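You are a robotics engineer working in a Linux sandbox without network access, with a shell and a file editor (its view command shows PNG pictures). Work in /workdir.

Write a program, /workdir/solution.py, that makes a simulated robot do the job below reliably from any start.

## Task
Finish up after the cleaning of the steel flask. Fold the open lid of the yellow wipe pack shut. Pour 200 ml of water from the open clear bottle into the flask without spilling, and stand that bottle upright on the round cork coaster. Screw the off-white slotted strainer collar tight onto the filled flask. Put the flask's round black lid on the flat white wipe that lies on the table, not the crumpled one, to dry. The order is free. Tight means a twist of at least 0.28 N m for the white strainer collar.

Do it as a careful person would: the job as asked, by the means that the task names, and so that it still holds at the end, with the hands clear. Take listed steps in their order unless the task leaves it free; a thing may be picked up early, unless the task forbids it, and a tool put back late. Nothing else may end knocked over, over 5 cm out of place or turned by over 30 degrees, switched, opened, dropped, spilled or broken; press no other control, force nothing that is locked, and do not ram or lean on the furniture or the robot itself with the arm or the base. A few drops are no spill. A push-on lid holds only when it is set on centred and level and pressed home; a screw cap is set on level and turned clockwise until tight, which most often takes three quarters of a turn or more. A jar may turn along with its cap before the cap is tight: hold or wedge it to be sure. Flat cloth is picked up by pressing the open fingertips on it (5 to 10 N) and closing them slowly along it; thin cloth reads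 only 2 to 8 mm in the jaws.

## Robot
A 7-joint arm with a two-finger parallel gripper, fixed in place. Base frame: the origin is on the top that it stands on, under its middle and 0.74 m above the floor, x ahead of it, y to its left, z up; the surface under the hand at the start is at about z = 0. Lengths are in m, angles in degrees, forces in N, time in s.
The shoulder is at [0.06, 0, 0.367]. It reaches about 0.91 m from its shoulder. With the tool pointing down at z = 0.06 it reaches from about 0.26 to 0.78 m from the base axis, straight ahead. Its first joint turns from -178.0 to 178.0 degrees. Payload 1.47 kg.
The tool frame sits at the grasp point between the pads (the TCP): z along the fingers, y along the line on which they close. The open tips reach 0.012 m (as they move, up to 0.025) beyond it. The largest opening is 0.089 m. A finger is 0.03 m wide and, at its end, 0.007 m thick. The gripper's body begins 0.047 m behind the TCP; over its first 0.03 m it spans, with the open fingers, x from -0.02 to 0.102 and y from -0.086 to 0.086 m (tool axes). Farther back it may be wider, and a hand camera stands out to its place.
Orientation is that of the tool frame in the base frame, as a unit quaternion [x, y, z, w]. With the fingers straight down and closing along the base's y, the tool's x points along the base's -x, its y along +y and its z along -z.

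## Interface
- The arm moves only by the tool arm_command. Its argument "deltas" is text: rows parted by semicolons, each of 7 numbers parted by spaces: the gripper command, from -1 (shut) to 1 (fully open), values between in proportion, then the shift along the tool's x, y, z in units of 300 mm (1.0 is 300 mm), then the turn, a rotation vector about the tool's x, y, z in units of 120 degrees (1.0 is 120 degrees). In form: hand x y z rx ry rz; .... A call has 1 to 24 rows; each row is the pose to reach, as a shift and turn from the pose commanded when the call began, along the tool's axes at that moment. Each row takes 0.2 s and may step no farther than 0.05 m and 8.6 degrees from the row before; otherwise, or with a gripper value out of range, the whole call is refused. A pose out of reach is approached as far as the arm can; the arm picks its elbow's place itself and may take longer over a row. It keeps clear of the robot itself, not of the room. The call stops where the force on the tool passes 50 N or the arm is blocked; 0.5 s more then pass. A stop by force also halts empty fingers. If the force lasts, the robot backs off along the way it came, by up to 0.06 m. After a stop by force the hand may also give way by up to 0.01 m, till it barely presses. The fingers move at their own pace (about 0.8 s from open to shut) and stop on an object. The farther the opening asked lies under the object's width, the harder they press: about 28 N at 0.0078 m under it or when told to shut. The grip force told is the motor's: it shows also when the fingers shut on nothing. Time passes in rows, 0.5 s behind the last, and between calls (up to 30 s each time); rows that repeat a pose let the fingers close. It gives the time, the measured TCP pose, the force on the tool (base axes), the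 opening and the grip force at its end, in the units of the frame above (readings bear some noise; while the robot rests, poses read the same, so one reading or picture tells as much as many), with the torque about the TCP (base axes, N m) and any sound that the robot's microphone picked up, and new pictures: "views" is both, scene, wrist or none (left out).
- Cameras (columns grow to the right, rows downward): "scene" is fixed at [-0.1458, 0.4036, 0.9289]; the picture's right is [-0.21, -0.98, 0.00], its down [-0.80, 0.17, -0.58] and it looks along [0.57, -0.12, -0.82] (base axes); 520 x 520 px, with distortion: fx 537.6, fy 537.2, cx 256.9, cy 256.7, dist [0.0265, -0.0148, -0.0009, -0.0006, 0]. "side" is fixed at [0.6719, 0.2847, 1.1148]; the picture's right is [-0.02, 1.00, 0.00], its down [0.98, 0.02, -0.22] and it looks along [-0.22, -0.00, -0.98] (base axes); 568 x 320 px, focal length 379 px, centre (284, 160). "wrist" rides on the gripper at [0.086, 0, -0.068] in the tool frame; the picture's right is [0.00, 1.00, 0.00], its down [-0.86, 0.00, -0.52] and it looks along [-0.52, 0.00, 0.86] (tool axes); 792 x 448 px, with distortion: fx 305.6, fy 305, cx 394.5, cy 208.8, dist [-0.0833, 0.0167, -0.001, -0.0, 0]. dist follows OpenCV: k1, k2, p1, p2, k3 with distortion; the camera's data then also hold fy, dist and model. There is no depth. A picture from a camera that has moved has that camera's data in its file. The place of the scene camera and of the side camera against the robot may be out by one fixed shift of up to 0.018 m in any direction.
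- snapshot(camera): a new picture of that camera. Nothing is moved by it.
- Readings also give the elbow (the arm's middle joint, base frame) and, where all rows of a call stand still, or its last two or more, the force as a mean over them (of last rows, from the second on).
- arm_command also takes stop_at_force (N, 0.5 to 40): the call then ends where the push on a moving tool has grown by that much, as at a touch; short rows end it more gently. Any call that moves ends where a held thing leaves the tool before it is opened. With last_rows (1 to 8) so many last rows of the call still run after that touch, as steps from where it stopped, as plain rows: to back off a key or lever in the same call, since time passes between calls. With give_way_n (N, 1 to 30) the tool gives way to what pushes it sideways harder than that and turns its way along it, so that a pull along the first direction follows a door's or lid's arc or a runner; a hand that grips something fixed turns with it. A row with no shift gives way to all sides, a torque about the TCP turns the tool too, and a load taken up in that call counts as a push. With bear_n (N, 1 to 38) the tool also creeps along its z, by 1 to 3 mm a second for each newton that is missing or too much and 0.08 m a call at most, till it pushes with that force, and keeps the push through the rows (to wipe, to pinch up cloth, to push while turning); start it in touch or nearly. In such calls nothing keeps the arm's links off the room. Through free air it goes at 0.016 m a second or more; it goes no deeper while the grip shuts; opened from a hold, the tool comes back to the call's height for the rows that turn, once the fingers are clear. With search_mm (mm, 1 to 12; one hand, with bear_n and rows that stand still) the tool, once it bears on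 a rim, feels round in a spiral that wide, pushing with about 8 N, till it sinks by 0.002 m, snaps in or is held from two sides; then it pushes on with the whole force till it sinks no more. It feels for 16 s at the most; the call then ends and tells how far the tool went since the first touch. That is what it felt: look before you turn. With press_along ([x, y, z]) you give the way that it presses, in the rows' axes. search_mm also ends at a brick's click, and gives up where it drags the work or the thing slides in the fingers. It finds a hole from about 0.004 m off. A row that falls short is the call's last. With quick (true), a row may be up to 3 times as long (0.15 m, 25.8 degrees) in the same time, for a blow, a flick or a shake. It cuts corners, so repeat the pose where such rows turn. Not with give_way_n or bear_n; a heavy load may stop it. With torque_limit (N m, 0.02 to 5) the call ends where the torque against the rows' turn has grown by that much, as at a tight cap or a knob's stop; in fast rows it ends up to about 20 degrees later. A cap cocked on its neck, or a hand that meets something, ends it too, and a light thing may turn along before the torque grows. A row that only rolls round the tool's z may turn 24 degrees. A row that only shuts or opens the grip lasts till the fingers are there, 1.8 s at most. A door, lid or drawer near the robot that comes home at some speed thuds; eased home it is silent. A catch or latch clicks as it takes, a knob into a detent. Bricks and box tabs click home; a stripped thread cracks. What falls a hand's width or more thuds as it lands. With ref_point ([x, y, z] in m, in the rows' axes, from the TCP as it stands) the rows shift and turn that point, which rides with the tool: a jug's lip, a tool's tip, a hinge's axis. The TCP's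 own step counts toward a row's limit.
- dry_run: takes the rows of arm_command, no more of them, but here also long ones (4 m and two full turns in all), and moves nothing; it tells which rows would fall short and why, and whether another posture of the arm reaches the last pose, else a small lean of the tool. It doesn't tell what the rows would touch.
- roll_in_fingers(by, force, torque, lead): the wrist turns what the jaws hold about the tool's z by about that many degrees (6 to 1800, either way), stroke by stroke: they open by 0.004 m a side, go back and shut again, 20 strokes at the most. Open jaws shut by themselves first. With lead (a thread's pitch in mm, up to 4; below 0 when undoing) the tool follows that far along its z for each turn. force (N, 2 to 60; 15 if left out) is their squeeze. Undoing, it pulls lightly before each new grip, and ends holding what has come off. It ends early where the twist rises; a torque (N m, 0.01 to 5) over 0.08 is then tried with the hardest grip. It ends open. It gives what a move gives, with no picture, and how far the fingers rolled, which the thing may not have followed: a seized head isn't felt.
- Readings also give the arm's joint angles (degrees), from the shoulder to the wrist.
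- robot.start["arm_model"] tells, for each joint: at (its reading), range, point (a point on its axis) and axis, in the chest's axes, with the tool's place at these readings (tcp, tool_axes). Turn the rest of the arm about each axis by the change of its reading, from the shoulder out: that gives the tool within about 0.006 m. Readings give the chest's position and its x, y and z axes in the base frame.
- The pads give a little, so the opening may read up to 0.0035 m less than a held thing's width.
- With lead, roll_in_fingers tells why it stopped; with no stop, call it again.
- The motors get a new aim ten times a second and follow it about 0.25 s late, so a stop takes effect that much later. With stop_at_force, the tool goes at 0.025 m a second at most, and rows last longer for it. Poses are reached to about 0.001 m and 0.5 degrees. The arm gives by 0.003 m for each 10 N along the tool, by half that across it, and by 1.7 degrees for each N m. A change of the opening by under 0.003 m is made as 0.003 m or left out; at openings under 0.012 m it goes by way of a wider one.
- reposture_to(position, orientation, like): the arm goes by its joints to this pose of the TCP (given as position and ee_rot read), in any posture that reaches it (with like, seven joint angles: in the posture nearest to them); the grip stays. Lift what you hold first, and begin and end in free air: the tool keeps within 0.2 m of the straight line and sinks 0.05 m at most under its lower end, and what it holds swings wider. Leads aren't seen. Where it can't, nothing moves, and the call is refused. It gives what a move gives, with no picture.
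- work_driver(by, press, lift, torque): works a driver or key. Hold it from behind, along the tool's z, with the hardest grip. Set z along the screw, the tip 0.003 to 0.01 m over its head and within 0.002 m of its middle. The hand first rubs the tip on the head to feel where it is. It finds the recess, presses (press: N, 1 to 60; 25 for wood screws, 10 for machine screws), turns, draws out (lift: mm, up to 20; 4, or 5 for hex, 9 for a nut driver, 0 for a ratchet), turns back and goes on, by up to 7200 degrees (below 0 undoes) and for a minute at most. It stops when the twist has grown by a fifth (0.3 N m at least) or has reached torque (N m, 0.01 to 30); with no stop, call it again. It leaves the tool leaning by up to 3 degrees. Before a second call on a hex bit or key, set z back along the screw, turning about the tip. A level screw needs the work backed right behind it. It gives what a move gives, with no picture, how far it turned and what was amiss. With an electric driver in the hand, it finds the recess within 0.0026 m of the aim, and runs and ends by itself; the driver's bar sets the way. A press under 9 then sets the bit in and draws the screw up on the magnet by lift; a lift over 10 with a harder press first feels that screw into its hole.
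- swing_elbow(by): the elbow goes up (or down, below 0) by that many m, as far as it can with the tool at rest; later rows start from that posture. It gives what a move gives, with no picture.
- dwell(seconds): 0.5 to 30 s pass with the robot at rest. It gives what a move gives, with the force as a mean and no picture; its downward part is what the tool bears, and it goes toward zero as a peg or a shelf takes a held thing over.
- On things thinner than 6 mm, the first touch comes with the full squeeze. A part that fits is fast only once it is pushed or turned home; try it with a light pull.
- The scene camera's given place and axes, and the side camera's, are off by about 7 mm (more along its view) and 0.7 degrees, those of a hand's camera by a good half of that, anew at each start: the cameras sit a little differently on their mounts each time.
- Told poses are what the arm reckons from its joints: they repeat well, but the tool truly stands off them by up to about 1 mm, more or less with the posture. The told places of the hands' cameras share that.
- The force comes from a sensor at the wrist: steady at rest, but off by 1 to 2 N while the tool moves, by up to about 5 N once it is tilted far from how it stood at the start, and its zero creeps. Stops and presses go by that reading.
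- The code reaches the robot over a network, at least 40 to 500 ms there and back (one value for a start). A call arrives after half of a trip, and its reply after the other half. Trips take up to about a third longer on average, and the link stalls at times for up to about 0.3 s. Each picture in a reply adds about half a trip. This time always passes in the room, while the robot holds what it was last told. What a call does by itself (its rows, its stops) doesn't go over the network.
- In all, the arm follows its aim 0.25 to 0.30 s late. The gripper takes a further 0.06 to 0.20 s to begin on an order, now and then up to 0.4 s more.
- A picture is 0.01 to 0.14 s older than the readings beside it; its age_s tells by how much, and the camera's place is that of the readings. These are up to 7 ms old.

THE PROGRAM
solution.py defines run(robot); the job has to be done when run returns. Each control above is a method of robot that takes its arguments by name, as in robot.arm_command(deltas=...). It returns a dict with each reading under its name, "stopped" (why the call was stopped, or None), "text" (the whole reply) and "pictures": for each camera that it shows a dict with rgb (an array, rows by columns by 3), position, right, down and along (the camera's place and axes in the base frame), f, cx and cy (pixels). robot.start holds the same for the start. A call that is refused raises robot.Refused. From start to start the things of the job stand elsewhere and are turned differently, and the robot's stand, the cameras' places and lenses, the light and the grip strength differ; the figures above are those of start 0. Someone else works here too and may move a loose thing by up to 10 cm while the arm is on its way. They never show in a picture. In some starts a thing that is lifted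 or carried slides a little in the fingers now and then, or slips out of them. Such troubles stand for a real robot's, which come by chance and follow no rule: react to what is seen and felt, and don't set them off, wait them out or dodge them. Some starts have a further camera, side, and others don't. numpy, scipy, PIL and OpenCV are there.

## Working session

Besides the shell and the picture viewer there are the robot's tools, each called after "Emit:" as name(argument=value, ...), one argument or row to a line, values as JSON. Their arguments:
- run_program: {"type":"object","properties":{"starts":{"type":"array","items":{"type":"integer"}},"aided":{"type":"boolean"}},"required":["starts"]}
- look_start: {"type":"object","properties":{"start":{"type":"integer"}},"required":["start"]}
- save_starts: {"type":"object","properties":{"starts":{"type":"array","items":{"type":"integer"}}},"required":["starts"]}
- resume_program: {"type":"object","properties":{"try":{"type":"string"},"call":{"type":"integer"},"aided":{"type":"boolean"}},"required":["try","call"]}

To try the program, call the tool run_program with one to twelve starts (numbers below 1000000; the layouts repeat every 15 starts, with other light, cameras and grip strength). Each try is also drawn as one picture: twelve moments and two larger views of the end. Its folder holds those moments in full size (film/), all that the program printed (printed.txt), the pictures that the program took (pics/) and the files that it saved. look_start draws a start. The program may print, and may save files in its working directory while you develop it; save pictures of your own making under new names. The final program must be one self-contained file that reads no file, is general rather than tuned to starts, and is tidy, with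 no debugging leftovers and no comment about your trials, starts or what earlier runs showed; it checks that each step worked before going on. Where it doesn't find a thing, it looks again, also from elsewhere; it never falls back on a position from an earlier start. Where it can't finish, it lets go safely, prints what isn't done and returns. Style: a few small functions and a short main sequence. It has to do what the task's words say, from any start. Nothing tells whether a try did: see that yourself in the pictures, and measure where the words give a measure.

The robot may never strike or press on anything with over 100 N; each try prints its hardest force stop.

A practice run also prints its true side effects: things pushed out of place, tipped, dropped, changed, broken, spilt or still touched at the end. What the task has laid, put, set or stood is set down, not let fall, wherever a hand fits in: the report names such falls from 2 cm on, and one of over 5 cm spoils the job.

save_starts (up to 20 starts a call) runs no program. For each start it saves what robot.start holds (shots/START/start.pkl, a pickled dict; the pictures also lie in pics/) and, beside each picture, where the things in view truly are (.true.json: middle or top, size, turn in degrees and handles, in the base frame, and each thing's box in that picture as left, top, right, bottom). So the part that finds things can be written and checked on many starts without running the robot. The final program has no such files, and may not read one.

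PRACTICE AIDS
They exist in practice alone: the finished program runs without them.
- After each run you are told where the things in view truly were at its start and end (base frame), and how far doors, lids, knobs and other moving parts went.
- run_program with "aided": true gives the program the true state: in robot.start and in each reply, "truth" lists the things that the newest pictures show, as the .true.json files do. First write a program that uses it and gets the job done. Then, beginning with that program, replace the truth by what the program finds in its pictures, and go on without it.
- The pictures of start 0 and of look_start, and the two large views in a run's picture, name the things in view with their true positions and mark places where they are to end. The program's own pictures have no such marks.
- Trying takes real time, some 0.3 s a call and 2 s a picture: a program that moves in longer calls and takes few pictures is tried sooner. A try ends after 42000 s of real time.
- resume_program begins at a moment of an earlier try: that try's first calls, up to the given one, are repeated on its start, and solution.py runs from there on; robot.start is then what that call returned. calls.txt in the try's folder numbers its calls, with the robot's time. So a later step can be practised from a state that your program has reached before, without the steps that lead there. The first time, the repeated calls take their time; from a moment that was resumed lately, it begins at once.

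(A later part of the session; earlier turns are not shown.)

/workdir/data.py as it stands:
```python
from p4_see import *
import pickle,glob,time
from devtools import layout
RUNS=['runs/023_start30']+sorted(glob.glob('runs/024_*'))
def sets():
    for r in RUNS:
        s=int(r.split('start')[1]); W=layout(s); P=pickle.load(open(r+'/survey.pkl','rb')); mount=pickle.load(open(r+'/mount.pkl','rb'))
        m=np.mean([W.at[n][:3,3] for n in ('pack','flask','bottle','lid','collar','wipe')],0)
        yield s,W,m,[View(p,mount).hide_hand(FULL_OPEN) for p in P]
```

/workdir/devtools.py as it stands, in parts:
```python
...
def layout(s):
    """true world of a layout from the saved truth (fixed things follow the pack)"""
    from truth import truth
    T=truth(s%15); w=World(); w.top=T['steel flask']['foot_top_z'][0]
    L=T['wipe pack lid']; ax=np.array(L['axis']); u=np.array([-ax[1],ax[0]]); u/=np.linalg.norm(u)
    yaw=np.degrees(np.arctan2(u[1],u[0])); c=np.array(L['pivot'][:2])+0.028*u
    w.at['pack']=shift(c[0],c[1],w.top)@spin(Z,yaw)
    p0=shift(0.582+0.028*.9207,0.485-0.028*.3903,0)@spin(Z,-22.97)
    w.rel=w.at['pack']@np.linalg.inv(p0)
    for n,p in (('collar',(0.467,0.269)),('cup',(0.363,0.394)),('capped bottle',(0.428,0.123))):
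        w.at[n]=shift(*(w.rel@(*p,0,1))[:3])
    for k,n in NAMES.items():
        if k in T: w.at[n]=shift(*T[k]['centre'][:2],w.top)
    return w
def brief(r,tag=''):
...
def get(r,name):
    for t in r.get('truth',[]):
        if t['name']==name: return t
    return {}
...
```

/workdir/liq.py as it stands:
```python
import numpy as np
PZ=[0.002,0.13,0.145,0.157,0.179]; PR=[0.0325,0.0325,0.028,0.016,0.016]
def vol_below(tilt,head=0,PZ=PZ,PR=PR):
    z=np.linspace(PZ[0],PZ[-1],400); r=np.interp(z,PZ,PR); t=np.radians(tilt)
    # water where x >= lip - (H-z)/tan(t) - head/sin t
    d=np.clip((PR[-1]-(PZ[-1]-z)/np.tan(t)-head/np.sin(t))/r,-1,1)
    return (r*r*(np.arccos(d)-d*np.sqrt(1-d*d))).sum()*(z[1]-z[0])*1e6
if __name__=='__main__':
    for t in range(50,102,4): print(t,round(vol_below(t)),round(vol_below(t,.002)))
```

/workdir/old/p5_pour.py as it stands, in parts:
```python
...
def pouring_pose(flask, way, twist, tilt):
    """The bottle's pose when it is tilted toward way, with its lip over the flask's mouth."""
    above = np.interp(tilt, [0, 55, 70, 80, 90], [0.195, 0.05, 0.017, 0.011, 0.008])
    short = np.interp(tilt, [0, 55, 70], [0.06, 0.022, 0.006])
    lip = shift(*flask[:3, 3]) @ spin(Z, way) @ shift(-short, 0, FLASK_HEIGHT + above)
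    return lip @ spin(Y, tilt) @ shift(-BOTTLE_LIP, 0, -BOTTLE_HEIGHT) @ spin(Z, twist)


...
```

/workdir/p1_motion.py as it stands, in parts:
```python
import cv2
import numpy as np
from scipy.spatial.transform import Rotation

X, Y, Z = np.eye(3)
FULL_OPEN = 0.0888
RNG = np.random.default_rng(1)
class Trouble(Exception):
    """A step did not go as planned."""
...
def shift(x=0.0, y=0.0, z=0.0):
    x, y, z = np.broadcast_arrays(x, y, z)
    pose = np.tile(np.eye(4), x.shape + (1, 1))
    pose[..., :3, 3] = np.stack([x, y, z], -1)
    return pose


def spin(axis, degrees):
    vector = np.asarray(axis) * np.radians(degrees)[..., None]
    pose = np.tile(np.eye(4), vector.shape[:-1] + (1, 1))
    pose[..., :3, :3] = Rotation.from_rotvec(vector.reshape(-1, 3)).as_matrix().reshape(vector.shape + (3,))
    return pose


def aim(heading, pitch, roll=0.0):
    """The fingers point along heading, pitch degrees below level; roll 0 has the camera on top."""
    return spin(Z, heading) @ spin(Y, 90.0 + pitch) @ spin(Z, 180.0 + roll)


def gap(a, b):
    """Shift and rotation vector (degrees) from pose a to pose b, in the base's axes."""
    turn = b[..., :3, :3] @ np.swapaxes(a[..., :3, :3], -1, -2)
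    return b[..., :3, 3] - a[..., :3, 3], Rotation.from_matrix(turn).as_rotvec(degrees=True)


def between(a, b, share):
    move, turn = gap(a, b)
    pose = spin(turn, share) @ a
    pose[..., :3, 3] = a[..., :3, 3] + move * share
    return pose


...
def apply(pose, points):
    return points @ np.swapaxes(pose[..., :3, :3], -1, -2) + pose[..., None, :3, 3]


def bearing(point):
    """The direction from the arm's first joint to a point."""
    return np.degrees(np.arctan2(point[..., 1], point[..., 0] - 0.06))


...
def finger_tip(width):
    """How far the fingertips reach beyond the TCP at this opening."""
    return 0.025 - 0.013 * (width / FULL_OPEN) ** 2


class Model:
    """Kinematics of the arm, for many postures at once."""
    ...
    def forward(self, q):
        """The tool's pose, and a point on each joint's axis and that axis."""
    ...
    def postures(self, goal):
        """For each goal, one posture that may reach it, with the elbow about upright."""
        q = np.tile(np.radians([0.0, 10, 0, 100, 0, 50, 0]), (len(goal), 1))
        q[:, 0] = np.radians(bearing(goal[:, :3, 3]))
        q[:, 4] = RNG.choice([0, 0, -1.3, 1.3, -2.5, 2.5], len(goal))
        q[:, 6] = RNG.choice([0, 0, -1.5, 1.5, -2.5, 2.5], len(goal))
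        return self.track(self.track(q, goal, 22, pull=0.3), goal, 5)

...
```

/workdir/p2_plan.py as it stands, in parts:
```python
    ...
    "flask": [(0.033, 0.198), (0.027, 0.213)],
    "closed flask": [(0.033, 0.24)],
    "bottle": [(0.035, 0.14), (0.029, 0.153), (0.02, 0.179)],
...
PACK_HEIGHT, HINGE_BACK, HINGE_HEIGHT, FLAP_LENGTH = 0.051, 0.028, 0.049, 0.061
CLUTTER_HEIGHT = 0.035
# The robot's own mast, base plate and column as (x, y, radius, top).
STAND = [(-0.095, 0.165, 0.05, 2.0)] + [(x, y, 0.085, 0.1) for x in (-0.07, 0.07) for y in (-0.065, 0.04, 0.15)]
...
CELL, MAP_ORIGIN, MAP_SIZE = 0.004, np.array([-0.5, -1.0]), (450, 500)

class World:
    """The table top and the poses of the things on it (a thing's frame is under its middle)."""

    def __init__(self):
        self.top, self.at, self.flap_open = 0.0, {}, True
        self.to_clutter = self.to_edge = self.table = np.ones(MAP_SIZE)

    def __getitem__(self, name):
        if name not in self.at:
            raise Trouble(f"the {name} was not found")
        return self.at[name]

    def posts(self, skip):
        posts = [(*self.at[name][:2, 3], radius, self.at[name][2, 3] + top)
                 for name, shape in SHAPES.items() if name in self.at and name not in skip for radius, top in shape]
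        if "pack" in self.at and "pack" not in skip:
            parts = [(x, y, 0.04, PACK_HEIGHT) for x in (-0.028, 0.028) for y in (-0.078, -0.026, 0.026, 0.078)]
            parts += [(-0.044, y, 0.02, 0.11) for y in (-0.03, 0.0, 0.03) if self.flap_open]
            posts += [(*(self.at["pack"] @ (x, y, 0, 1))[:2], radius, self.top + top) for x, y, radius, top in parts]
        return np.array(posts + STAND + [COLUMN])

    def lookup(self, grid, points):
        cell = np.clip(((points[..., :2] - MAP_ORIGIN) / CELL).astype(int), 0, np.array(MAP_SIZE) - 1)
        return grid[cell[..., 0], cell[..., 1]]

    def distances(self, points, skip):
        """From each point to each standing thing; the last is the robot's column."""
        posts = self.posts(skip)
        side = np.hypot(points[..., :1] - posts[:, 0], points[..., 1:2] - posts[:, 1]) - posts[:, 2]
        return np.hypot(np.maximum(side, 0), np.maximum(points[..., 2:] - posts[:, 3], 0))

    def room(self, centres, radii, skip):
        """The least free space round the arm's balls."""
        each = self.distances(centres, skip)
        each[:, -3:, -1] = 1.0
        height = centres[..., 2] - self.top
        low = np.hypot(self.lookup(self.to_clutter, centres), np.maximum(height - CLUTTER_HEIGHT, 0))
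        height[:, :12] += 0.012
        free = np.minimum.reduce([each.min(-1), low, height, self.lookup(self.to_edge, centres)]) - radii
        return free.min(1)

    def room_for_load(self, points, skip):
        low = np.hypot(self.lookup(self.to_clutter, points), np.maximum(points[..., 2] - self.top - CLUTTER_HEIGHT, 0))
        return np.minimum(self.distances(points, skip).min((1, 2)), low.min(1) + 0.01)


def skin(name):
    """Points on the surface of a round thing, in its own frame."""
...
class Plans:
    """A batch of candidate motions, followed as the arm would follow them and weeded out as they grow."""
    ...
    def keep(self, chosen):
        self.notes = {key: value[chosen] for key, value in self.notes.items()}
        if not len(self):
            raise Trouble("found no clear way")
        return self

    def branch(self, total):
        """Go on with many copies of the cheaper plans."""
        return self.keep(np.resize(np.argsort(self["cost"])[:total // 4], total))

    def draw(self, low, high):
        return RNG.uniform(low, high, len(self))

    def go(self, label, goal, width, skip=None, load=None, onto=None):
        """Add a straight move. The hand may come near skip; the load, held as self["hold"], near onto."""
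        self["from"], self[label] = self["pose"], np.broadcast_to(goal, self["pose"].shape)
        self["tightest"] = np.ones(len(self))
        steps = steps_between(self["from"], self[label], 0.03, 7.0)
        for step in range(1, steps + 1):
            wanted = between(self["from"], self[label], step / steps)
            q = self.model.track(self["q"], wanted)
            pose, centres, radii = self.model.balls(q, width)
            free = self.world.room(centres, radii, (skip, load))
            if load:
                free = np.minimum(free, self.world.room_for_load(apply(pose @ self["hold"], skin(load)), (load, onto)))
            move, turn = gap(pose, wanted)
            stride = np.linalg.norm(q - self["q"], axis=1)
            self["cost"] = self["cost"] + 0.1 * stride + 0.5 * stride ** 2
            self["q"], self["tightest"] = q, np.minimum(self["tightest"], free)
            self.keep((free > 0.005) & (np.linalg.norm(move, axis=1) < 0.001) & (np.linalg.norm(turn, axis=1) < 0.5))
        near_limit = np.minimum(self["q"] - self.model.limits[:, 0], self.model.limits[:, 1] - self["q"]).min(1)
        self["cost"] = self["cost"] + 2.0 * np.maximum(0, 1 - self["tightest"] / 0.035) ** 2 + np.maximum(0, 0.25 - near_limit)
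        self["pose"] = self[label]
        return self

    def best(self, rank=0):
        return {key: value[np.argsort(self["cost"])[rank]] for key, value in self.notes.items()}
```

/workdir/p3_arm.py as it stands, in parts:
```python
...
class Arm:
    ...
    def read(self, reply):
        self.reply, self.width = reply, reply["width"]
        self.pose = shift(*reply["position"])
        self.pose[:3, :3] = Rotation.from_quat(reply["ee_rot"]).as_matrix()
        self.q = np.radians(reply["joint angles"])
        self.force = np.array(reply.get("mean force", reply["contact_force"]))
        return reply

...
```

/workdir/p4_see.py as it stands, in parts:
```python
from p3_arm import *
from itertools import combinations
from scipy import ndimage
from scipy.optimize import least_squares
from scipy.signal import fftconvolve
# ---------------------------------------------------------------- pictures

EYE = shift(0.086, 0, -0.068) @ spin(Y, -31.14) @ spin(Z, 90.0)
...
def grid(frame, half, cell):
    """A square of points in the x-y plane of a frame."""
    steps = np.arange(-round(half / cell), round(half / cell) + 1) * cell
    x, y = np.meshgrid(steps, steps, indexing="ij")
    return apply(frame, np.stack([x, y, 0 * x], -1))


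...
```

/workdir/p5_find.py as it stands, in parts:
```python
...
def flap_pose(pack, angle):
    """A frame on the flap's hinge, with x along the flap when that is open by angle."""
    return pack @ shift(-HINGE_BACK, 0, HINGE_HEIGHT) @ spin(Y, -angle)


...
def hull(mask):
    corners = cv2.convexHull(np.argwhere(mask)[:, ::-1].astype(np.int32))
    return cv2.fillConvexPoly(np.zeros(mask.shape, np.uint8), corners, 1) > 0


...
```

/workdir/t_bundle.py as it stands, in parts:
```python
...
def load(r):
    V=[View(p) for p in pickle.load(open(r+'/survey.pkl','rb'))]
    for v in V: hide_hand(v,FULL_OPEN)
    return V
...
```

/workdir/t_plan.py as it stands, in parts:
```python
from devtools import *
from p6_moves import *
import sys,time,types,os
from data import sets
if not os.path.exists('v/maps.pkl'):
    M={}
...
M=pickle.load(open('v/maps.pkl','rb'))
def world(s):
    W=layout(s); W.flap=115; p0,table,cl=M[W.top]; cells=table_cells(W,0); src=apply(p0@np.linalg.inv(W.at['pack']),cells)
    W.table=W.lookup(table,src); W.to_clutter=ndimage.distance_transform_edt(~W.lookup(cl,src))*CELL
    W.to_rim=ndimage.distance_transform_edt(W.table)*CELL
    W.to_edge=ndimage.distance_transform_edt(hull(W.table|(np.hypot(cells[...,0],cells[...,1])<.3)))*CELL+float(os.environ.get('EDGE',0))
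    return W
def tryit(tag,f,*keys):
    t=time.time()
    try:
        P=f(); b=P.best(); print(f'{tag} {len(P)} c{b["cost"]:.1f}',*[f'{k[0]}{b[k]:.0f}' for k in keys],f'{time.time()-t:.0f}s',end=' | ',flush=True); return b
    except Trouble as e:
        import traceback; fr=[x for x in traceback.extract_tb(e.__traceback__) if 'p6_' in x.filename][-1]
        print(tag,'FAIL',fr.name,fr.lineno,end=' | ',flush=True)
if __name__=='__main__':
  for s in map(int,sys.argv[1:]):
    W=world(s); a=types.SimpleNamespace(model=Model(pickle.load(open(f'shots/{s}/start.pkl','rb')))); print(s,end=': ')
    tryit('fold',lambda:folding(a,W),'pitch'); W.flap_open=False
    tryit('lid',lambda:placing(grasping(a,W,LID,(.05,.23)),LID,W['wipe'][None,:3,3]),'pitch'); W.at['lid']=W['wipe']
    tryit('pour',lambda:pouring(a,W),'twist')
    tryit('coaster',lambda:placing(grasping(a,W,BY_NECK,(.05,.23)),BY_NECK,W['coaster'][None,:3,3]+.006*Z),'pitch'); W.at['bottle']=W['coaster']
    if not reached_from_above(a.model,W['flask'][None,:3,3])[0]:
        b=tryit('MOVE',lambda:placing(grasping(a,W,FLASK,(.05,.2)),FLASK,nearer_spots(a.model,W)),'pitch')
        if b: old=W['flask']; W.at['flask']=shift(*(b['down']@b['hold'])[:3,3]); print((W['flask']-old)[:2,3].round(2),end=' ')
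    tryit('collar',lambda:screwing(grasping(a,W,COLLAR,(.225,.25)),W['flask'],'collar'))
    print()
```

```bash
cd /workdir && python3 -c "
import pickle,numpy as np
d=np.array(pickle.load(open('runs/016_start3/noise.pkl','rb')))
np.set_printoptions(linewidth=200,precision=2,suppress=True)
for k in range(5):
    e=d[40*k:40*k+40]; print(e[0,0],e[1,1]-e[0,1],e[:,4], 'dstd',np.diff(e[:,2:],axis=0).std(0)/2**.5)
"
```

```text
0.0 2.6000000000000014 [-3.21 -3.23 -3.22 -3.24 -3.27 -3.26 -3.27 -3.33 -3.36 -3.33 -3.34 -3.34 -3.32 -3.34 -3.33 -3.36 -3.35 -3.28 -3.28 -3.3  -3.31 -3.28 -3.26 -3.25 -3.25 -3.25 -3.29 -3.27 -3.26 -3.25 -3.3  -3.31 -3.34
 -3.37 -3.35 -3.32 -3.33 -3.27 -3.24 -3.22] dstd [0.02 0.02 0.02]
1.0 2.4000000000000057 [-3.38 -3.35 -3.17 -2.86 -3.39 -3.31 -3.36 -3.31 -3.42 -3.24 -3.22 -3.07 -3.16 -3.08 -3.24 -3.03 -3.23 -3.05 -3.2  -3.09 -3.   -3.01 -3.09 -2.94 -3.13 -2.92 -3.   -2.93 -2.94 -2.84 -2.95 -2.76 -2.9
 -2.7  -3.1  -2.95 -3.05 -2.97 -2.97 -3.01] dstd [0.09 0.1  0.12]
2.0 2.8000000000000114 [-2.98 -2.89 -3.08 -2.83 -2.77 -2.88 -2.84 -2.69 -2.65 -2.61 -2.83 -2.84 -2.96 -2.88 -3.1  -2.92 -2.82 -2.97 -2.93 -2.89 -2.8  -3.   -2.97 -3.01 -2.91 -2.92 -2.9  -3.01 -2.92 -2.95 -3.02 -2.81 -2.79
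 -2.68 -2.77 -2.68 -2.71 -2.69 -2.83 -2.83] dstd [0.09 0.09 0.08]
3.0 2.8000000000000114 [-2.73 -2.71 -2.63 -2.81 -2.95 -2.69 -2.81 -2.9  -2.73 -2.61 -2.83 -2.7  -2.56 -2.6  -2.78 -2.63 -2.81 -2.8  -2.66 -2.6  -2.67 -2.6  -2.57 -2.65 -2.56 -2.45 -2.41 -2.59 -2.39 -2.35 -2.45 -2.37 -2.42
 -2.31 -2.35 -2.52 -2.38 -2.32 -2.27 -2.32] dstd [0.11 0.11 0.09]
0.0 2.599999999999966 [-2.33 -2.33 -2.36 -2.37 -2.41 -2.43 -2.43 -2.42 -2.46 -2.49 -2.49 -2.46 -2.43 -2.41 -2.41 -2.42 -2.41 -2.4  -2.42 -2.4  -2.39 -2.4  -2.42 -2.45 -2.45 -2.48 -2.52 -2.55 -2.53 -2.49 -2.5  -2.5  -2.46
 -2.47 -2.44 -2.45 -2.48 -2.48 -2.48 -2.5 ] dstd [0.02 0.02 0.02]
```

```bash
cd /workdir
python3 liq.py; cp -r p?_*.py old/ ; python3 - <<'E'
import re
s=open('p2_plan.py').read()
a=s.index('class World:'); b=s.index('    def posts(self, skip):')
s=s[:a]+'''class World:
    """The table top, the poses of the things on it (a thing's frame is under its middle), and the job's state."""

    def __init__(self, top):
        self.top, self.at, self.seen = top, {}, set()
        self.middle = self.flask_home = self.flap = self.full_weight = None
        self.poured = self.twist = 0.0
        self.from_base = np.linalg.norm(self.cells()[..., :2], axis=-1)
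        self.clutter_height, self.to_clutter = 0.25, np.maximum(0, 0.3 - self.from_base)
        self.to_edge = self.to_rim = np.ones(MAP_SIZE)

    def __getitem__(self, name):
        if name not in self.seen:
            raise Trouble(f"the {name} was not found")
        return self.at[name]

    def cells(self, height=0.0):
        x, y = np.mgrid[:MAP_SIZE[0], :MAP_SIZE[1]] * CELL + MAP_ORIGIN[:, None, None] + CELL / 2
        return np.stack([x, y, 0 * x + self.top + height], -1)

    def flask(self):
        return "closed flask" if "closed flask" in self.at else "flask"

'''+s[b:]
s=s.replace("if self.flap_open]","if self.flap]").replace("height - CLUTTER_HEIGHT","height - self.clutter_height")
s=s.replace('''        low = np.hypot(self.lookup(self.to_clutter, points), np.maximum(points[..., 2] - self.top - CLUTTER_HEIGHT, 0))
        return np.minimum(self.distances(points, skip).min((1, 2)), low.min(1) + 0.01)
''','''        return np.minimum(self.distances(points, skip).min(-1), self.over_clutter(points) + 0.01).min(1)
''')
s=s.replace('''    def room(self, centres, radii, skip):''','''    def over_clutter(self, points):
        return np.hypot(self.lookup(self.to_clutter, points), np.maximum(points[..., 2] - self.top - self.clutter_height, 0))

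    def room(self, centres, radii, skip):''')
s=s.replace('''        low = np.hypot(self.lookup(self.to_clutter, centres), np.maximum(height - self.clutter_height, 0))
''','').replace("[each.min(-1), low, height,","[each.min(-1), self.over_clutter(centres), height,")
s=s.replace("CLUTTER_HEIGHT = 0.035\n","")
s=s.replace('''def go(self, label, goal, width, skip=None, load=None, onto=None):
        """Add a straight move. The hand may come near skip; the load, held as self["hold"], near onto."""''','''def go(self, label, goal, width, skip=(), load=None, onto=None):
        """Add a straight move. All may come near the things in skip; the load, held as self["hold"], near onto too."""''')
s=s.replace("self.world.room(centres, radii, (skip, load))","self.world.room(centres, radii, (*skip, load))").replace("skin(load)), (load, onto)))","skin(load)), (*skip, load, onto)))")
s+='''

def cheapest(planner, options):
    """The best of the planner's batches for the options, which are tried in turn till one is cheap."""
    found = []
    for option in options:
        with suppress(Trouble):
            found.append(planner(option))
            if found[-1]["cost"].min() < 2.5 + 0.5 * len(found):
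                break
    if not found:
        raise Trouble("found no clear way")
    return min(found, key=lambda plans: plans["cost"].min())
'''
open('p2_plan.py','w').write(s)
s=open('p1_motion.py').read()
s=s.replace('''import cv2
import numpy as np
from scipy.spatial.transform import Rotation
''','''from collections import namedtuple
from contextlib import suppress
from copy import copy
from itertools import combinations, product

import cv2
import numpy as np
from scipy import ndimage
from scipy.optimize import least_squares
from scipy.signal import fftconvolve
from scipy.spatial.transform import Rotation
''')
open('p1_motion.py','w').write(s)
s=open('p4_see.py').read()
s=s.replace('''from itertools import combinations
from scipy import ndimage
from scipy.optimize import least_squares
from scipy.signal import fftconvolve
''','')
open('p4_see.py','w').write(s)
E
cat > p6_moves.py <<'E'
from p5_find import *
# ---------------------------------------------------------------- planning the moves

SAFE, TRIES = 0.40, 1000
BOTTLE_HEIGHT, BOTTLE_LIP, FLASK_HEIGHT, COASTER_HEIGHT = 0.179, 0.016, 0.213, 0.006
COLLAR_SEAT, PALM_ON_COLLAR = 0.202, 0.193
# Where the camera goes from the middle of the things (ahead, aside), its roll, and how far ahead it is aimed.
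LOOKOUTS = ((-0.15, 0.06, -90, -0.22), (-0.06, 0.16, -50, -0.02), (-0.18, 0.0, 0, 0.0),
            (0.05, 0.0, 0, 0.0), (-0.06, -0.16, 50, -0.02), (-0.15, -0.06, 90, -0.22))
# How a thing is taken: the grasp point's height, its width there, and the tool's pitches, best first.
Grasp = namedtuple("Grasp", "thing height width pitches")
BY_BODY, BY_NECK = Grasp("bottle", 0.105, 0.066, (31, 24, 38)), Grasp("bottle", 0.179, 0.036, (90, 65, 45, 32, 20))
LID, COLLAR = Grasp("lid", 0.02, 0.072, (90, 80, 70, 60)), Grasp("collar", 0.027, 0.063, (90, 80, 70, 60))
FLASK = Grasp("flask", 0.16, 0.063, (20, 32, 10))


def looking(arm, world, middle, ahead, aside, roll, aimed):
    """Plans for one view of the things from above."""
    frame, nearer = shift(*middle[:2], world.top) @ spin(Z, bearing(middle)), np.linspace(-0.1, 0.25, 200)
    eye = frame @ shift(ahead - nearer, aside, 0.5)
    along = (frame @ (aimed, 0, 0.08, 1) - eye[:, :, 3])[:, :3]
    right = np.cross(along, (frame @ spin(Z, roll))[:3, 0])
    axes = np.stack([right, np.cross(along, right), along], -1)
    eye[:, :3, :3] = axes / np.linalg.norm(axes, axis=1, keepdims=True)
    goal = eye @ np.linalg.inv(EYE)
    plans = Plans(arm.model, world, arm.model.postures(goal), nearer=nearer).go("look", goal, FULL_OPEN)
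    plans["cost"] += 10 * np.abs(plans["nearer"]) + 0.2 * np.abs(plans["q"][:, [1, 2, 4]]).sum(1)
    return plans


def starting(arm, world, near, heading, /, **notes):
    """Plans that begin at random poses high above the things, on the way to given ones."""
    high = near[:, :3, 3] * RNG.uniform(0.5, 1.0, (len(near), 1))
    high[:, 2] = world.top + SAFE
    goal = shift(*high.T) @ aim(heading, RNG.uniform(10, 90, len(near)))
    plans = Plans(arm.model, world, arm.model.postures(goal), **notes)
    return plans.keep(np.linalg.norm(gap(plans["pose"], goal)[0], axis=1) < 0.002)


def drawn_in(poses, by):
    """The poses moved toward the robot."""
    toward = spin(Z, bearing(poses[:, :3, 3]))[:, :3, 0] * -by[:, None]
    return shift(*toward.T) @ poses


def grasping(arm, world, grasp, pitch):
    foot = shift(*world[grasp.thing][:3, 3])
    heading = bearing(foot[:3, 3]) + RNG.uniform(-1, 1, TRIES) * (60 + pitch)
    lowest = 0.004 + finger_tip(grasp.width) * np.sin(np.radians(pitch)) + 0.015 * np.cos(np.radians(pitch))
    pose = foot @ shift(z=max(grasp.height, lowest)) @ aim(heading, pitch) @ shift(z=-0.006 * (pitch < 40))
    plans = starting(arm, world, pose, heading, grasp=pose, heading=heading,
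                     hold=np.linalg.inv(pose) @ foot @ spin(Z, heading))
    before = plans["grasp"] @ shift(z=-0.06)
    plans.go("over", drawn_in(shift(z=plans.draw(0.06, 0.17)) @ before, plans.draw(0, 0.06)), FULL_OPEN)
    plans.go("before", plans["grasp"] @ shift(z=-0.06), FULL_OPEN)
    plans.go("grasp", plans["grasp"], FULL_OPEN, skip=[grasp.thing]).branch(TRIES)
    return plans.go("off", shift(z=0.03) @ plans["grasp"], grasp.width, load=grasp.thing)


def leaving(plans, *skip):
    plans.go("away", plans["pose"] @ shift(z=-0.06), FULL_OPEN, skip=skip).branch(TRIES // 4)
    rise = np.maximum(0.03, plans.world.top + SAFE - plans.draw(0, 0.1) - plans["pose"][:, 2, 3])
    up = drawn_in(shift(z=rise) @ plans["pose"], plans.draw(-0.05, 0.25)) @ spin(Y, plans.draw(-10, 30))
    return plans.go("up", up, FULL_OPEN)


def carrying(arm, world, grasp, pitch, spot, onto):
    """Take a thing, hold it where the camera sees the spot, and set it down there."""
    plans, load = grasping(arm, world, grasp, pitch), dict(width=grasp.width, load=grasp.thing)
    plans["cost"] += 0.3 * grasp.pitches.index(pitch)
    lean = spin(Y, plans.draw(0, 30) * plans.draw(0, 1) * (grasp in (LID, COLLAR)))
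    plans.go("lifted", drawn_in(shift(z=plans.draw(0.03, 0.23)) @ plans["off"], plans.draw(-0.15, 0.15) * plans.draw(0, 1)) @ lean, **load)
    plans.keep(np.resize(np.arange(len(plans)), 2 * TRIES))
    heading = bearing(spot) + plans.draw(-1, 1) * plans.draw(0, 60 + pitch)
    rise, back = plans.draw(0.03, 0.03 + 0.2 * plans.draw(0, 1)), 0.05 + 0.4 * np.tan(np.radians(max(0, 60 - pitch)))
    plans["down"] = shift(*spot) @ spin(Z, heading) @ np.linalg.inv(plans["hold"])
    plans["above"] = shift(z=rise) @ plans["down"]
    plans["peek"] = shift(*(spin(Z, heading)[:, :3, 0] * -back * (onto is not None)).T) @ shift(z=plans.draw(0.015, back)) @ plans["above"]
    via = between(plans["lifted"], plans["peek"], 0.5)
    via[:, 2, 3] = np.maximum(plans["lifted"][:, 2, 3], plans["peek"][:, 2, 3])
    plans.go("via", drawn_in(via, plans.draw(-0.12, 0.12) * plans.draw(0, 1)), **load)
    plans.go("peek", plans["peek"], **load).go("above", plans["above"], **load).go("down", plans["down"], skip=[onto], **load)
    plans.world = copy(world)
    plans.world.at = {**world.at, grasp.thing: shift(*spot)}
    return leaving(plans, grasp.thing, onto)


def pouring_pose(flask, way, twist, tilt):
    """The bottle's pose when it is tilted toward way, with its lip over the flask's mouth."""
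    above = np.interp(tilt, [0, 45, 55, 70, 80, 90], [0.215, 0.165, 0.05, 0.017, 0.011, 0.008])
    short = np.interp(tilt, [0, 45, 55, 70], [0.06, 0.03, 0.022, 0.006])
    lip = shift(*flask[:3, 3]) @ spin(Z, way) @ shift(-short, 0, FLASK_HEIGHT + above)
    return lip @ spin(Y, tilt) @ shift(-BOTTLE_LIP, 0, -BOTTLE_HEIGHT) @ spin(Z, twist)


def pouring(arm, world, pitch):
    """The bottle is tilted sideways, so that its weight can't turn it between the pads, and is then put back."""
    plans, load = grasping(arm, world, BY_BODY, pitch), dict(width=BY_BODY.width, load="bottle")
    lifted = drawn_in(shift(z=plans.draw(0.195, 0.21)) @ plans["off"], np.maximum(0, plans.draw(-0.05, 0.05)))
    plans.go("lifted", lifted, **load).branch(TRIES)
    plans["twist"] = plans.draw(62, 80) * np.sign(plans.draw(-1, 1))
    plans["way"] = plans["heading"] + plans.draw(-120, 120) - plans["twist"]
    for tilt in (0, 45, 55, 70, 96, 70, 55, 45, 0):
        bottle = pouring_pose(world["flask"], plans["way"], plans["twist"], tilt)
        plans.go("tilted", bottle @ np.linalg.inv(plans["hold"]), onto="flask", **load)
    for label in ("lifted", "off", "grasp"):
        plans.go(label, plans[label], **load)
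    return leaving(plans, "bottle")


def screwing(arm, world):
    """The open hand comes straight down over the collar till the palm lies on it."""
    heading = bearing(world["closed flask"][:3, 3]) + RNG.uniform(-30, 30, TRIES)
    palm = shift(*world["closed flask"][:3, 3]) @ shift(z=PALM_ON_COLLAR) @ aim(heading, 90.0)
    plans = starting(arm, world, palm, heading, palm=palm)
    over = drawn_in(shift(z=plans.draw(0.1, 0.15)) @ plans["palm"], plans.draw(0, 0.1)) @ spin(Y, plans.draw(0, 30))
    plans.go("over", over, FULL_OPEN).go("before", shift(z=0.075) @ plans["palm"], FULL_OPEN)
    plans.go("palm", plans["palm"], FULL_OPEN, skip=["closed flask"])
    plans["cost"] += np.abs(plans["q"][:, [2, 4, 6]]).sum(1)
    return plans.go("away", plans["before"], FULL_OPEN, skip=["closed flask"]).go("up", plans["over"], FULL_OPEN)


def reached_from_above(model, spots, spare):
    """Whether the hand can work on a flask that stands at each spot, with some reach to spare."""
    goal = drawn_in(shift(*spots.T), np.full(len(spots), -spare)) @ shift(z=PALM_ON_COLLAR + 0.075) @ aim(bearing(spots), 90.0)
    goal = np.repeat(goal, 8, 0)
    move, turn = gap(model.forward(model.postures(goal))[0], goal)
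    return (np.linalg.norm(move, axis=1) + 0.002 * np.linalg.norm(turn, axis=1) < 0.001).reshape(-1, 8).any(1)


def nearer_spots(model, world):
    """A few free spots for the flask that the hand reaches from above, nearest first."""
    spots = grid(world[world.flask()], 0.36, 0.02).reshape(-1, 3)
    free = np.minimum(world.distances(spots, [world.flask()]).min(1) - 0.03, world.lookup(world.to_clutter, spots))
    spots = spots[(free > 0.045) & (world.lookup(world.to_rim, spots) > 0.08)]
    spots = spots[reached_from_above(model, spots, 0.025)] if len(spots) else spots
    return spots[np.argsort(np.linalg.norm(spots - world[world.flask()][:3, 3], axis=1))[:12:3]]


def fingertip_path(pack, angle):
    """Where the shut fingertips go to fold the flap down: behind it, round the hinge, and over its catch."""
    start = flap_pose(pack, 0.0) @ shift(min(FLAP_LENGTH * np.cos(np.radians(angle)), 0) - 0.028, 0, 0.032)
    arc = [shift(z=0.004) @ flap_pose(pack, turn) @ shift(0.052 if turn == 20 else 0.046) for turn in range(120, 10, -20)]
    return [shift(*pose[:3, 3]) for pose in [start] + arc]


def folding(arm, world):
    path = fingertip_path(world["pack"], world.flap)
    heading, pitch = bearing(path[0][:3, 3]) + RNG.uniform(-120, 120, TRIES), RNG.uniform(55, 90, TRIES)
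    hand = aim(heading, pitch) @ shift(z=-finger_tip(0.0))
    plans = starting(arm, world, path[0] @ hand, heading, hand=hand, pitch=pitch)
    plans["cost"] += (90 - plans["pitch"]) * 0.1
    plans.go("over", drawn_in(shift(z=plans.draw(0.1, 0.15)) @ path[0] @ plans["hand"], plans.draw(0, 0.08)), FULL_OPEN)
    plans.go("before", shift(z=0.045) @ path[0] @ plans["hand"], 0.0, skip=["pack"])
    for tip in path + [shift(z=-0.02) @ path[-1]]:
        plans.go("tip", tip @ plans["hand"], 0.0, skip=["pack"])
    return leaving(plans, "pack")
E
sed -i 's/w=World(); w.top=T\[.steel flask.\]\[.foot_top_z.\]\[0\]/w=World(T["steel flask"]["foot_top_z"][0])/; s/^    return w$/    w.seen=set(w.at); return w/' devtools.py
python3 - <<'E'
s=open('t_plan.py').read()
a=s.index('def world(s):')
s="from devtools import *\nfrom p6_moves import *\nimport sys,time,types,os\nM=pickle.load(open('v/maps.pkl','rb'))\n"+'''def world(s):
    W=layout(s); W.flap=115; p0,table,cl=M[W.top]; cells=W.cells(); src=apply(p0@np.linalg.inv(W.at['pack']),cells)
    W.table=W.lookup(table,src); W.to_clutter=ndimage.distance_transform_edt(~W.lookup(cl,src))*CELL; W.clutter_height=.035
    W.to_rim=ndimage.distance_transform_edt(W.table)*CELL
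    W.to_edge=ndimage.distance_transform_edt(hull(W.table|(np.hypot(cells[...,0],cells[...,1])<.3)))*CELL+float(os.environ.get('EDGE',0))
    return W
def tryit(tag,f,options):
    t=time.time(); out=[]; best=None
    for o in options:
        try:
            P=f(o); b=P.best(); out.append(f'{o if np.isscalar(o) else ""}:{len(P)}c{b["cost"]:.1f}')
            if best is None or b['cost']<best['cost']: best=b
            if b['cost']<3: break
        except Trouble as e:
            import traceback; fr=[x for x in traceback.extract_tb(e.__traceback__) if 'p6_' in x.filename][-1]
            out.append(f'{o if np.isscalar(o) else ""}:F{fr.lineno}')
    print(tag,*out,f'{time.time()-t:.0f}s',end=' | ',flush=True); return best
def check(W,a):
    tryit('fold',lambda o:folding(a,W),[0]); W.flap=0
    tryit('lid',lambda p:carrying(a,W,LID,p,W['wipe'][:3,3],None),LID.pitches); W.at['lid']=W['wipe']
    tryit('pour',lambda p:pouring(a,W,p),BY_BODY.pitches)
    tryit('coaster',lambda p:carrying(a,W,BY_NECK,p,W['coaster'][:3,3]+.006*Z,'coaster'),BY_NECK.pitches); W.at['bottle']=W['coaster']
    if not reached_from_above(a.model,W['flask'][None,:3,3],.01)[0]:
        b=tryit('MOVE',lambda o:carrying(a,W,FLASK,o[1],o[0],None),product(nearer_spots(a.model,W),FLASK.pitches))
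        if b: old=W['flask']; W.at['flask']=shift(*(b['down']@b['hold'])[:3,3]); print((W['flask']-old)[:2,3].round(2),end=' ')
    tryit('collar',lambda p:carrying(a,W,COLLAR,p,W['flask'][:3,3]+.202*Z,'flask'),COLLAR.pitches)
    W.at['closed flask']=W.at.pop('flask'); W.at.pop('collar'); W.seen.add('closed flask')
    tryit('screw',lambda o:screwing(a,W),[0])
    print()
if __name__=='__main__':
  for s in map(int,sys.argv[1:]):
    W=world(s); a=types.SimpleNamespace(model=Model(pickle.load(open(f'shots/{s}/start.pkl','rb')))); print(s,end=': '); check(W,a)
'''
open('t_plan.py','w').write(s)
E
export OMP_NUM_THREADS=1; (python3 t_plan.py 1 2 4 6 7 0 3 12 > v/a.txt 2>&1 & python3 t_plan.py 8 9 10 14 5 11 13 > v/b.txt 2>&1; wait); cat v/a.txt v/b.txt
```

```text
50 480 485
54 472 478
58 461 468
62 446 455
66 427 437
70 399 412
74 358 375
78 297 317
82 228 248
86 159 178
90 95 112
94 41 55
98 13 20
1: fold 0:228c1.9 1s | lid 90:226c2.2 5s | pour 31:150c3.8 24:133c2.6 9s | coaster 90:F82 65:F82 45:238c1.3 15s | collar 90:208c3.6 80:F55 70:242c5.7 60:241c4.3 8s | screw 0:730c0.6 1s | 
2: fold 0:189c2.1 1s | lid 90:233c1.5 4s | pour 31:240c4.5 24:238c3.3 38:F105 15s | coaster 90:F82 65:F82 45:F82 32:F82 20:226c3.0 21s | collar 90:F55 80:F55 70:F56 60:F56 2s | screw 0:551c0.7 1s | 
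4: fold 0:220c0.9 1s | lid 90:F56 80:205c5.0 70:204c3.9 60:216c8.6 15s | pour 31:196c5.0 24:233c4.7 38:F105 15s | coaster 90:203c0.7 4s | collar 90:F55 80:237c4.4 70:229c4.2 60:212c3.8 13s | screw 0:536c0.5 1s | 
6: fold 0:219c2.0 1s | lid 90:241c2.5 4s | pour 31:227c3.8 24:219c2.7 10s | coaster 90:F82 65:F82 45:211c2.5 11s | collar 90:210c4.0 80:F55 70:F55 60:F56 4s | screw 0:716c0.6 1s | 
7: fold 0:200c2.4 1s | lid 90:212c1.4 6s | pour 31:248c4.7 24:249c3.5 38:F105 18s | coaster 90:F82 65:F82 45:F82 32:229c3.5 20:230c3.7 21s | MOVE :212c0.4 10s | [-0.04  0.02] collar 90:F55 80:236c1.2 3s | screw 0:657c0.7 1s | 
0: fold 0:219c1.3 1s | lid 90:F82 80:209c4.2 70:153c4.5 60:94c4.2 15s | pour 31:241c4.3 24:246c3.4 38:F105 12s | coaster 90:184c0.7 4s | collar 90:245c5.1 80:235c2.8 9s | screw 0:568c0.6 1s | 
3: fold 0:215c1.3 1s | lid 90:F82 80:F56 70:F56 60:F56 5s | pour 31:238c4.2 24:234c3.0 8s | coaster 90:243c0.5 6s | collar 90:250c0.6 6s | screw 0:606c0.5 1s | 
12: fold 0:220c1.4 1s | lid 90:F82 80:200c4.2 70:151c4.4 60:128c4.0 18s | pour 31:242c4.7 24:246c3.4 38:F105 14s | coaster 90:217c0.6 4s | collar 90:245c4.3 80:231c2.4 10s | screw 0:488c0.6 1s | 
8: fold 0:232c1.9 1s | lid 90:238c2.0 6s | pour 31:238c4.2 24:219c3.0 38:F105 13s | coaster 90:F82 65:F82 45:F82 32:222c4.5 20:F61 28s | MOVE :243c0.5 8s | [-0.16 -0.1 ] collar 90:181c4.5 80:233c4.7 70:238c3.7 60:248c3.0 8s | screw 0:700c0.7 1s | 
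9: fold 0:201c3.2 1s | lid 90:142c1.5 4s | pour 31:207c3.7 24:206c2.6 8s | coaster 90:F82 65:F82 45:F82 32:203c1.7 17s | collar 90:185c5.3 80:230c6.7 70:184c4.2 60:142c3.9 9s | screw 0:498c0.7 1s | 
10: fold 0:217c1.7 1s | lid 90:248c1.4 6s | pour 31:176c3.8 24:164c2.6 9s | coaster 90:F82 65:F82 45:218c1.7 8s | collar 90:F61 80:219c3.5 70:244c2.2 6s | screw 0:667c0.8 1s | 
14: fold 0:222c1.5 1s | lid 90:F82 80:F61 70:F61 60:F82 15s | pour 31:244c4.0 24:242c3.2 38:F105 14s | coaster 90:199c0.7 4s | collar 90:249c0.7 6s | screw 0:601c0.5 1s | 
5: fold 0:210c1.3 2s | lid 90:F82 80:211c5.3 70:210c6.5 60:220c9.6 15s | pour 31:224c4.4 24:241c3.7 38:F105 12s | coaster 90:90c2.8 4s | collar 90:250c1.0 5s | screw 0:604c0.6 1s | 
11: fold 0:223c0.9 1s | lid 90:159c3.9 80:206c4.0 70:228c2.9 12s | pour 31:197c5.9 24:195c5.3 38:F105 10s | coaster 90:174c0.7 5s | collar 90:247c5.1 80:241c2.8 9s | screw 0:575c0.6 1s | 
13: fold 0:223c0.9 1s | lid 90:F56 80:186c5.1 70:201c3.7 60:190c4.0 11s | pour 31:250c8.7 24:250c7.0 38:F105 12s | coaster 90:111c1.9 5s | collar 90:249c0.6 5s | screw 0:551c0.5 1s | 
```

```bash
cd /workdir && python3 - <<'E'
s=open('p6_moves.py').read()
a=s.index('def starting('); b=s.index('def drawn_in(')
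s=s[:a]+s[b:]
a=s.index('def grasping('); b=s.index('def carrying(')
s=s[:a]+'''def nudged(plans, poses, by):
    """The poses moved sideways at random, mostly by little."""
    return shift(*RNG.uniform(-by, by, (2, len(plans))) * plans.draw(0, 1)) @ poses


def leaving(plans, *skip, labels=("away", "clear", "up")):
    """Go on by backing off along the fingers and rising in two stages."""
    plans.go(labels[0], plans["pose"] @ shift(z=-0.06), FULL_OPEN, skip=skip).branch(TRIES // 2)
    plans.go(labels[1], nudged(plans, shift(z=plans.draw(0.02, 0.14)) @ plans["pose"], 0.08), FULL_OPEN).branch(TRIES // 2)
    rise = np.maximum(0.02, plans.world.top + SAFE - plans.draw(0, 0.08) - plans["pose"][:, 2, 3])
    up = drawn_in(shift(z=rise) @ plans["pose"], plans.draw(0, 0.25)) @ spin(Y, plans.draw(-10, 35))
    return plans.go(labels[2], nudged(plans, up, 0.15), FULL_OPEN)


def reaching(arm, world, goal, name, /, **notes):
    """Plans that come down to the goals at a thing; the way is sought backward from them."""
    plans = Plans(arm.model, world, arm.model.postures(goal), **notes).go("goal", goal, FULL_OPEN, skip=[name])
    plans = leaving(plans, name, labels=("before", "over", "high")).keep(np.argsort(plans["cost"])[:TRIES // 4])
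    plans["first_q"], plans["cost"] = plans["q"], np.zeros(len(plans))
    plans.go("over", plans["over"], FULL_OPEN).go("before", plans["before"], FULL_OPEN)
    return plans.go("goal", plans["goal"], FULL_OPEN, skip=[name])


def grasping(arm, world, grasp, pitch):
    foot = shift(*world[grasp.thing][:3, 3])
    heading = bearing(foot[:3, 3]) + RNG.uniform(-1, 1, TRIES) * (60 + pitch)
    lowest = 0.004 + finger_tip(grasp.width) * np.sin(np.radians(pitch)) + 0.015 * np.cos(np.radians(pitch))
    pose = foot @ shift(z=max(grasp.height, lowest)) @ aim(heading, pitch) @ shift(z=-0.006 * (pitch < 40))
    plans = reaching(arm, world, pose, grasp.thing, heading=heading, hold=np.linalg.inv(pose) @ foot @ spin(Z, heading))
    plans.branch(TRIES)
    return plans.go("off", shift(z=0.03) @ plans["goal"], grasp.width, load=grasp.thing)


'''+s[b:]
s=s.replace('''    plans.go("lifted", drawn_in(shift(z=plans.draw(0.03, 0.23)) @ plans["off"], plans.draw(-0.15, 0.15) * plans.draw(0, 1)) @ lean, **load)
''','''    plans.go("lifted", nudged(plans, shift(z=plans.draw(0.03, 0.23)) @ plans["off"], 0.2) @ lean, **load)
''').replace('''drawn_in(via, plans.draw(-0.12, 0.12) * plans.draw(0, 1))''','nudged(plans, via, 0.15)')
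s=s.replace('''drawn_in(shift(z=plans.draw(0.195, 0.21)) @ plans["off"], np.maximum(0, plans.draw(-0.05, 0.05)))''','''nudged(plans, shift(z=plans.draw(0.195, 0.21)) @ plans["off"], 0.08)''')
s=s.replace('("lifted", "off", "grasp")','("lifted", "off", "goal")')
a=s.index('def screwing('); b=s.index('def reached_from_above(')
s=s[:a]+'''def screwing(arm, world):
    """The open hand comes straight down over the collar till the palm lies on it."""
    foot = shift(*world["closed flask"][:3, 3])
    over_collar = foot @ shift(z=PALM_ON_COLLAR + 0.012) @ aim(bearing(foot[:3, 3]) + RNG.uniform(-30, 30, TRIES), 90.0)
    plans = reaching(arm, world, over_collar, "closed flask")
    plans["cost"] += np.abs(plans["q"][:, [2, 4, 6]]).sum(1)
    return plans


'''+s[b:]
a=s.index('    plans = starting(arm, world, path[0]'); b=s.index('    for tip in path')
s=s[:a]+'''    plans = reaching(arm, world, shift(z=0.045) @ path[0] @ hand, "pack", hand=hand, pitch=pitch)
    plans["cost"] += (90 - plans["pitch"]) * 0.1
'''+s[b:]
s=s.replace("(31, 24, 38)","(24, 31, 16)").replace("0.072, (90, 80, 70, 60)","0.072, (90, 84, 77, 70, 60)")
open('p6_moves.py','w').write(s)
E
grep -n "plans = leaving" p6_moves.py
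sed -i 's/    plans = leaving(plans, name, labels=("before", "over", "high")).keep(np.argsort(plans\["cost"\])\[:TRIES \/\/ 4\])/    leaving(plans, name, labels=("before", "over", "high"))/' p6_moves.py
export OMP_NUM_THREADS=1; (python3 t_plan.py 1 2 4 6 7 0 3 12 > v/a.txt 2>&1 & python3 t_plan.py 8 9 10 14 5 11 13 > v/b.txt 2>&1; wait); cat v/a.txt v/b.txt; grep -n "" p6_moves.py | sed -n '40,90p' | cut -c1-70
```

```text
54:    plans = leaving(plans, name, labels=("before", "over", "high")).keep(np.argsort(plans["cost"])[:TRIES // 4])
1: fold 0:487c3.0 2s | lid 90:436c2.0 6s | pour 24:176c2.6 5s | coaster 90:F85 65:F85 45:484c1.2 17s | collar 90:469c2.5 3s | screw 0:449c0.6 1s | 
2: fold 0:298c3.3 2s | lid 90:427c1.5 6s | pour 24:433c3.2 31:454c4.4 16:435c2.8 19s | coaster 90:F85 65:F85 45:F85 32:F85 20:472c3.1 28s | collar 90:F53 80:461c6.5 70:417c6.7 60:280c5.7 6s | screw 0:413c1.0 1s | 
4: fold 0:474c1.0 3s | lid 90:F53 84:448c7.4 77:428c5.0 70:443c4.0 60:460c9.3 21s | pour 24:355c4.5 31:331c4.7 16:322c5.2 17s | coaster 90:371c0.7 6s | collar 90:F53 80:468c3.8 70:460c3.9 60:445c3.6 17s | screw 0:488c0.6 1s | 
6: fold 0:489c3.1 2s | lid 90:453c2.3 6s | pour 24:327c2.7 5s | coaster 90:F85 65:F85 45:443c1.8 13s | collar 90:433c3.8 80:472c4.7 70:487c3.9 60:478c3.7 10s | screw 0:426c1.0 1s | 
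7: fold 0:331c3.1 2s | lid 90:356c1.4 6s | pour 24:411c3.5 31:423c4.6 16:387c3.0 19s | coaster 90:F85 65:F85 45:F85 32:449c2.7 19s | MOVE :357c0.3 15s | [-0.04  0.02] collar 90:F44 80:460c1.0 6s | screw 0:413c1.0 2s | 
0: fold 0:454c1.3 3s | lid 90:F85 84:446c5.5 77:470c3.6 70:388c4.8 60:354c4.9 30s | pour 24:393c3.2 31:388c4.3 16:368c3.7 16s | coaster 90:287c0.6 5s | collar 90:489c4.3 80:453c2.4 10s | screw 0:485c0.7 1s | 
3: fold 0:452c1.3 2s | lid 90:F53 84:425c7.0 77:F53 70:F53 60:F53 4s | pour 24:381c2.9 5s | coaster 90:407c0.4 9s | collar 90:497c0.5 8s | screw 0:497c0.5 2s | 
12: fold 0:461c1.4 3s | lid 90:F85 84:457c5.1 77:467c3.6 70:395c4.5 60:348c4.5 28s | pour 24:397c3.4 31:401c4.5 16:387c3.8 16s | coaster 90:373c0.5 8s | collar 90:481c3.6 80:462c2.0 14s | screw 0:474c0.8 2s | 
8: fold 0:491c3.0 2s | lid 90:473c2.0 7s | pour 24:451c3.0 6s | coaster 90:F85 65:F85 45:F85 32:469c4.6 20:F44 32s | MOVE :475c0.4 9s | [-0.16 -0.1 ] collar 90:454c3.2 80:474c2.5 5s | screw 0:426c0.6 1s | 
9: fold 0:367c3.3 2s | lid 90:327c1.5 6s | pour 24:398c2.6 6s | coaster 90:F85 65:F85 45:F85 32:455c1.7 19s | collar 90:343c4.8 80:390c3.9 70:272c3.3 60:233c3.0 12s | screw 0:353c0.9 2s | 
10: fold 0:488c3.0 3s | lid 90:456c1.4 7s | pour 24:292c2.7 7s | coaster 90:F85 65:F85 45:468c1.5 16s | collar 90:F44 80:475c2.1 5s | screw 0:451c1.0 1s | 
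14: fold 0:453c1.4 2s | lid 90:F85 84:F85 77:F44 70:F44 60:F85 19s | pour 24:423c3.1 31:440c4.1 16:432c2.6 12s | coaster 90:336c0.6 6s | collar 90:499c0.7 6s | screw 0:500c0.6 2s | 
5: fold 0:435c1.3 2s | lid 90:F85 84:456c6.4 77:449c6.2 70:436c6.2 60:469c9.6 18s | pour 24:380c3.4 31:397c4.4 16:391c4.0 13s | coaster 90:101c3.7 65:252c1.5 11s | collar 90:500c0.9 7s | screw 0:498c0.6 2s | 
11: fold 0:479c0.9 3s | lid 90:397c3.5 84:448c5.2 77:449c3.7 70:477c3.1 60:475c3.1 28s | pour 24:342c5.2 31:320c5.9 16:321c5.4 17s | coaster 90:342c0.7 9s | collar 90:499c4.6 80:489c2.7 13s | screw 0:493c0.6 1s | 
13: fold 0:476c1.0 2s | lid 90:F53 84:422c5.8 77:423c4.3 70:395c3.5 60:364c4.3 16s | pour 24:462c7.0 31:469c8.5 16:459c7.6 17s | coaster 90:199c0.9 7s | collar 90:497c0.6 8s | screw 0:494c0.6 2s | 
40:
41:
42:def leaving(plans, *skip, labels=("away", "clear", "up")):
43:    """Go on by backing off along the fingers and rising in two sta
44:    plans.go(labels[0], plans["pose"] @ shift(z=-0.06), FULL_OPEN, 
45:    plans.go(labels[1], nudged(plans, shift(z=plans.draw(0.02, 0.14
46:    rise = np.maximum(0.02, plans.world.top + SAFE - plans.draw(0, 
47:    up = drawn_in(shift(z=rise) @ plans["pose"], plans.draw(0, 0.25
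48:    return plans.go(labels[2], nudged(plans, up, 0.15), FULL_OPEN)
49:
50:
51:def reaching(arm, world, goal, name, /, **notes):
52:    """Plans that come down to the goals at a thing; the way is sou
53:    plans = Plans(arm.model, world, arm.model.postures(goal), **not
54:    leaving(plans, name, labels=("before", "over", "high"))
55:    plans["first_q"], plans["cost"] = plans["q"], np.zeros(len(plan
56:    plans.go("over", plans["over"], FULL_OPEN).go("before", plans["
57:    return plans.go("goal", plans["goal"], FULL_OPEN, skip=[name])
58:
59:
60:def grasping(arm, world, grasp, pitch):
61:    foot = shift(*world[grasp.thing][:3, 3])
62:    heading = bearing(foot[:3, 3]) + RNG.uniform(-1, 1, TRIES) * (6
63:    lowest = 0.004 + finger_tip(grasp.width) * np.sin(np.radians(pi
64:    pose = foot @ shift(z=max(grasp.height, lowest)) @ aim(heading,
65:    plans = reaching(arm, world, pose, grasp.thing, heading=heading
66:    plans.branch(TRIES)
67:    return plans.go("off", shift(z=0.03) @ plans["goal"], grasp.wid
68:
69:
70:def carrying(arm, world, grasp, pitch, spot, onto):
71:    """Take a thing, hold it where the camera sees the spot, and se
72:    plans, load = grasping(arm, world, grasp, pitch), dict(width=gr
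73:    plans["cost"] += 0.3 * grasp.pitches.index(pitch)
74:    lean = spin(Y, plans.draw(0, 30) * plans.draw(0, 1) * (grasp in
75:    plans.go("lifted", nudged(plans, shift(z=plans.draw(0.03, 0.23)
76:    plans.keep(np.resize(np.arange(len(plans)), 2 * TRIES))
77:    heading = bearing(spot) + plans.draw(-1, 1) * plans.draw(0, 60 
78:    rise, back = plans.draw(0.03, 0.03 + 0.2 * plans.draw(0, 1)), 0
79:    plans["down"] = shift(*spot) @ spin(Z, heading) @ np.linalg.inv
80:    plans["above"] = shift(z=rise) @ plans["down"]
81:    plans["peek"] = shift(*(spin(Z, heading)[:, :3, 0] * -back * (o
82:    via = between(plans["lifted"], plans["peek"], 0.5)
83:    via[:, 2, 3] = np.maximum(plans["lifted"][:, 2, 3], plans["peek
84:    plans.go("via", nudged(plans, via, 0.15), **load)
85:    plans.go("peek", plans["peek"], **load).go("above", plans["abov
86:    plans.world = copy(world)
87:    plans.world.at = {**world.at, grasp.thing: shift(*spot)}
88:    return leaving(plans, grasp.thing, onto)
89:
90:
```

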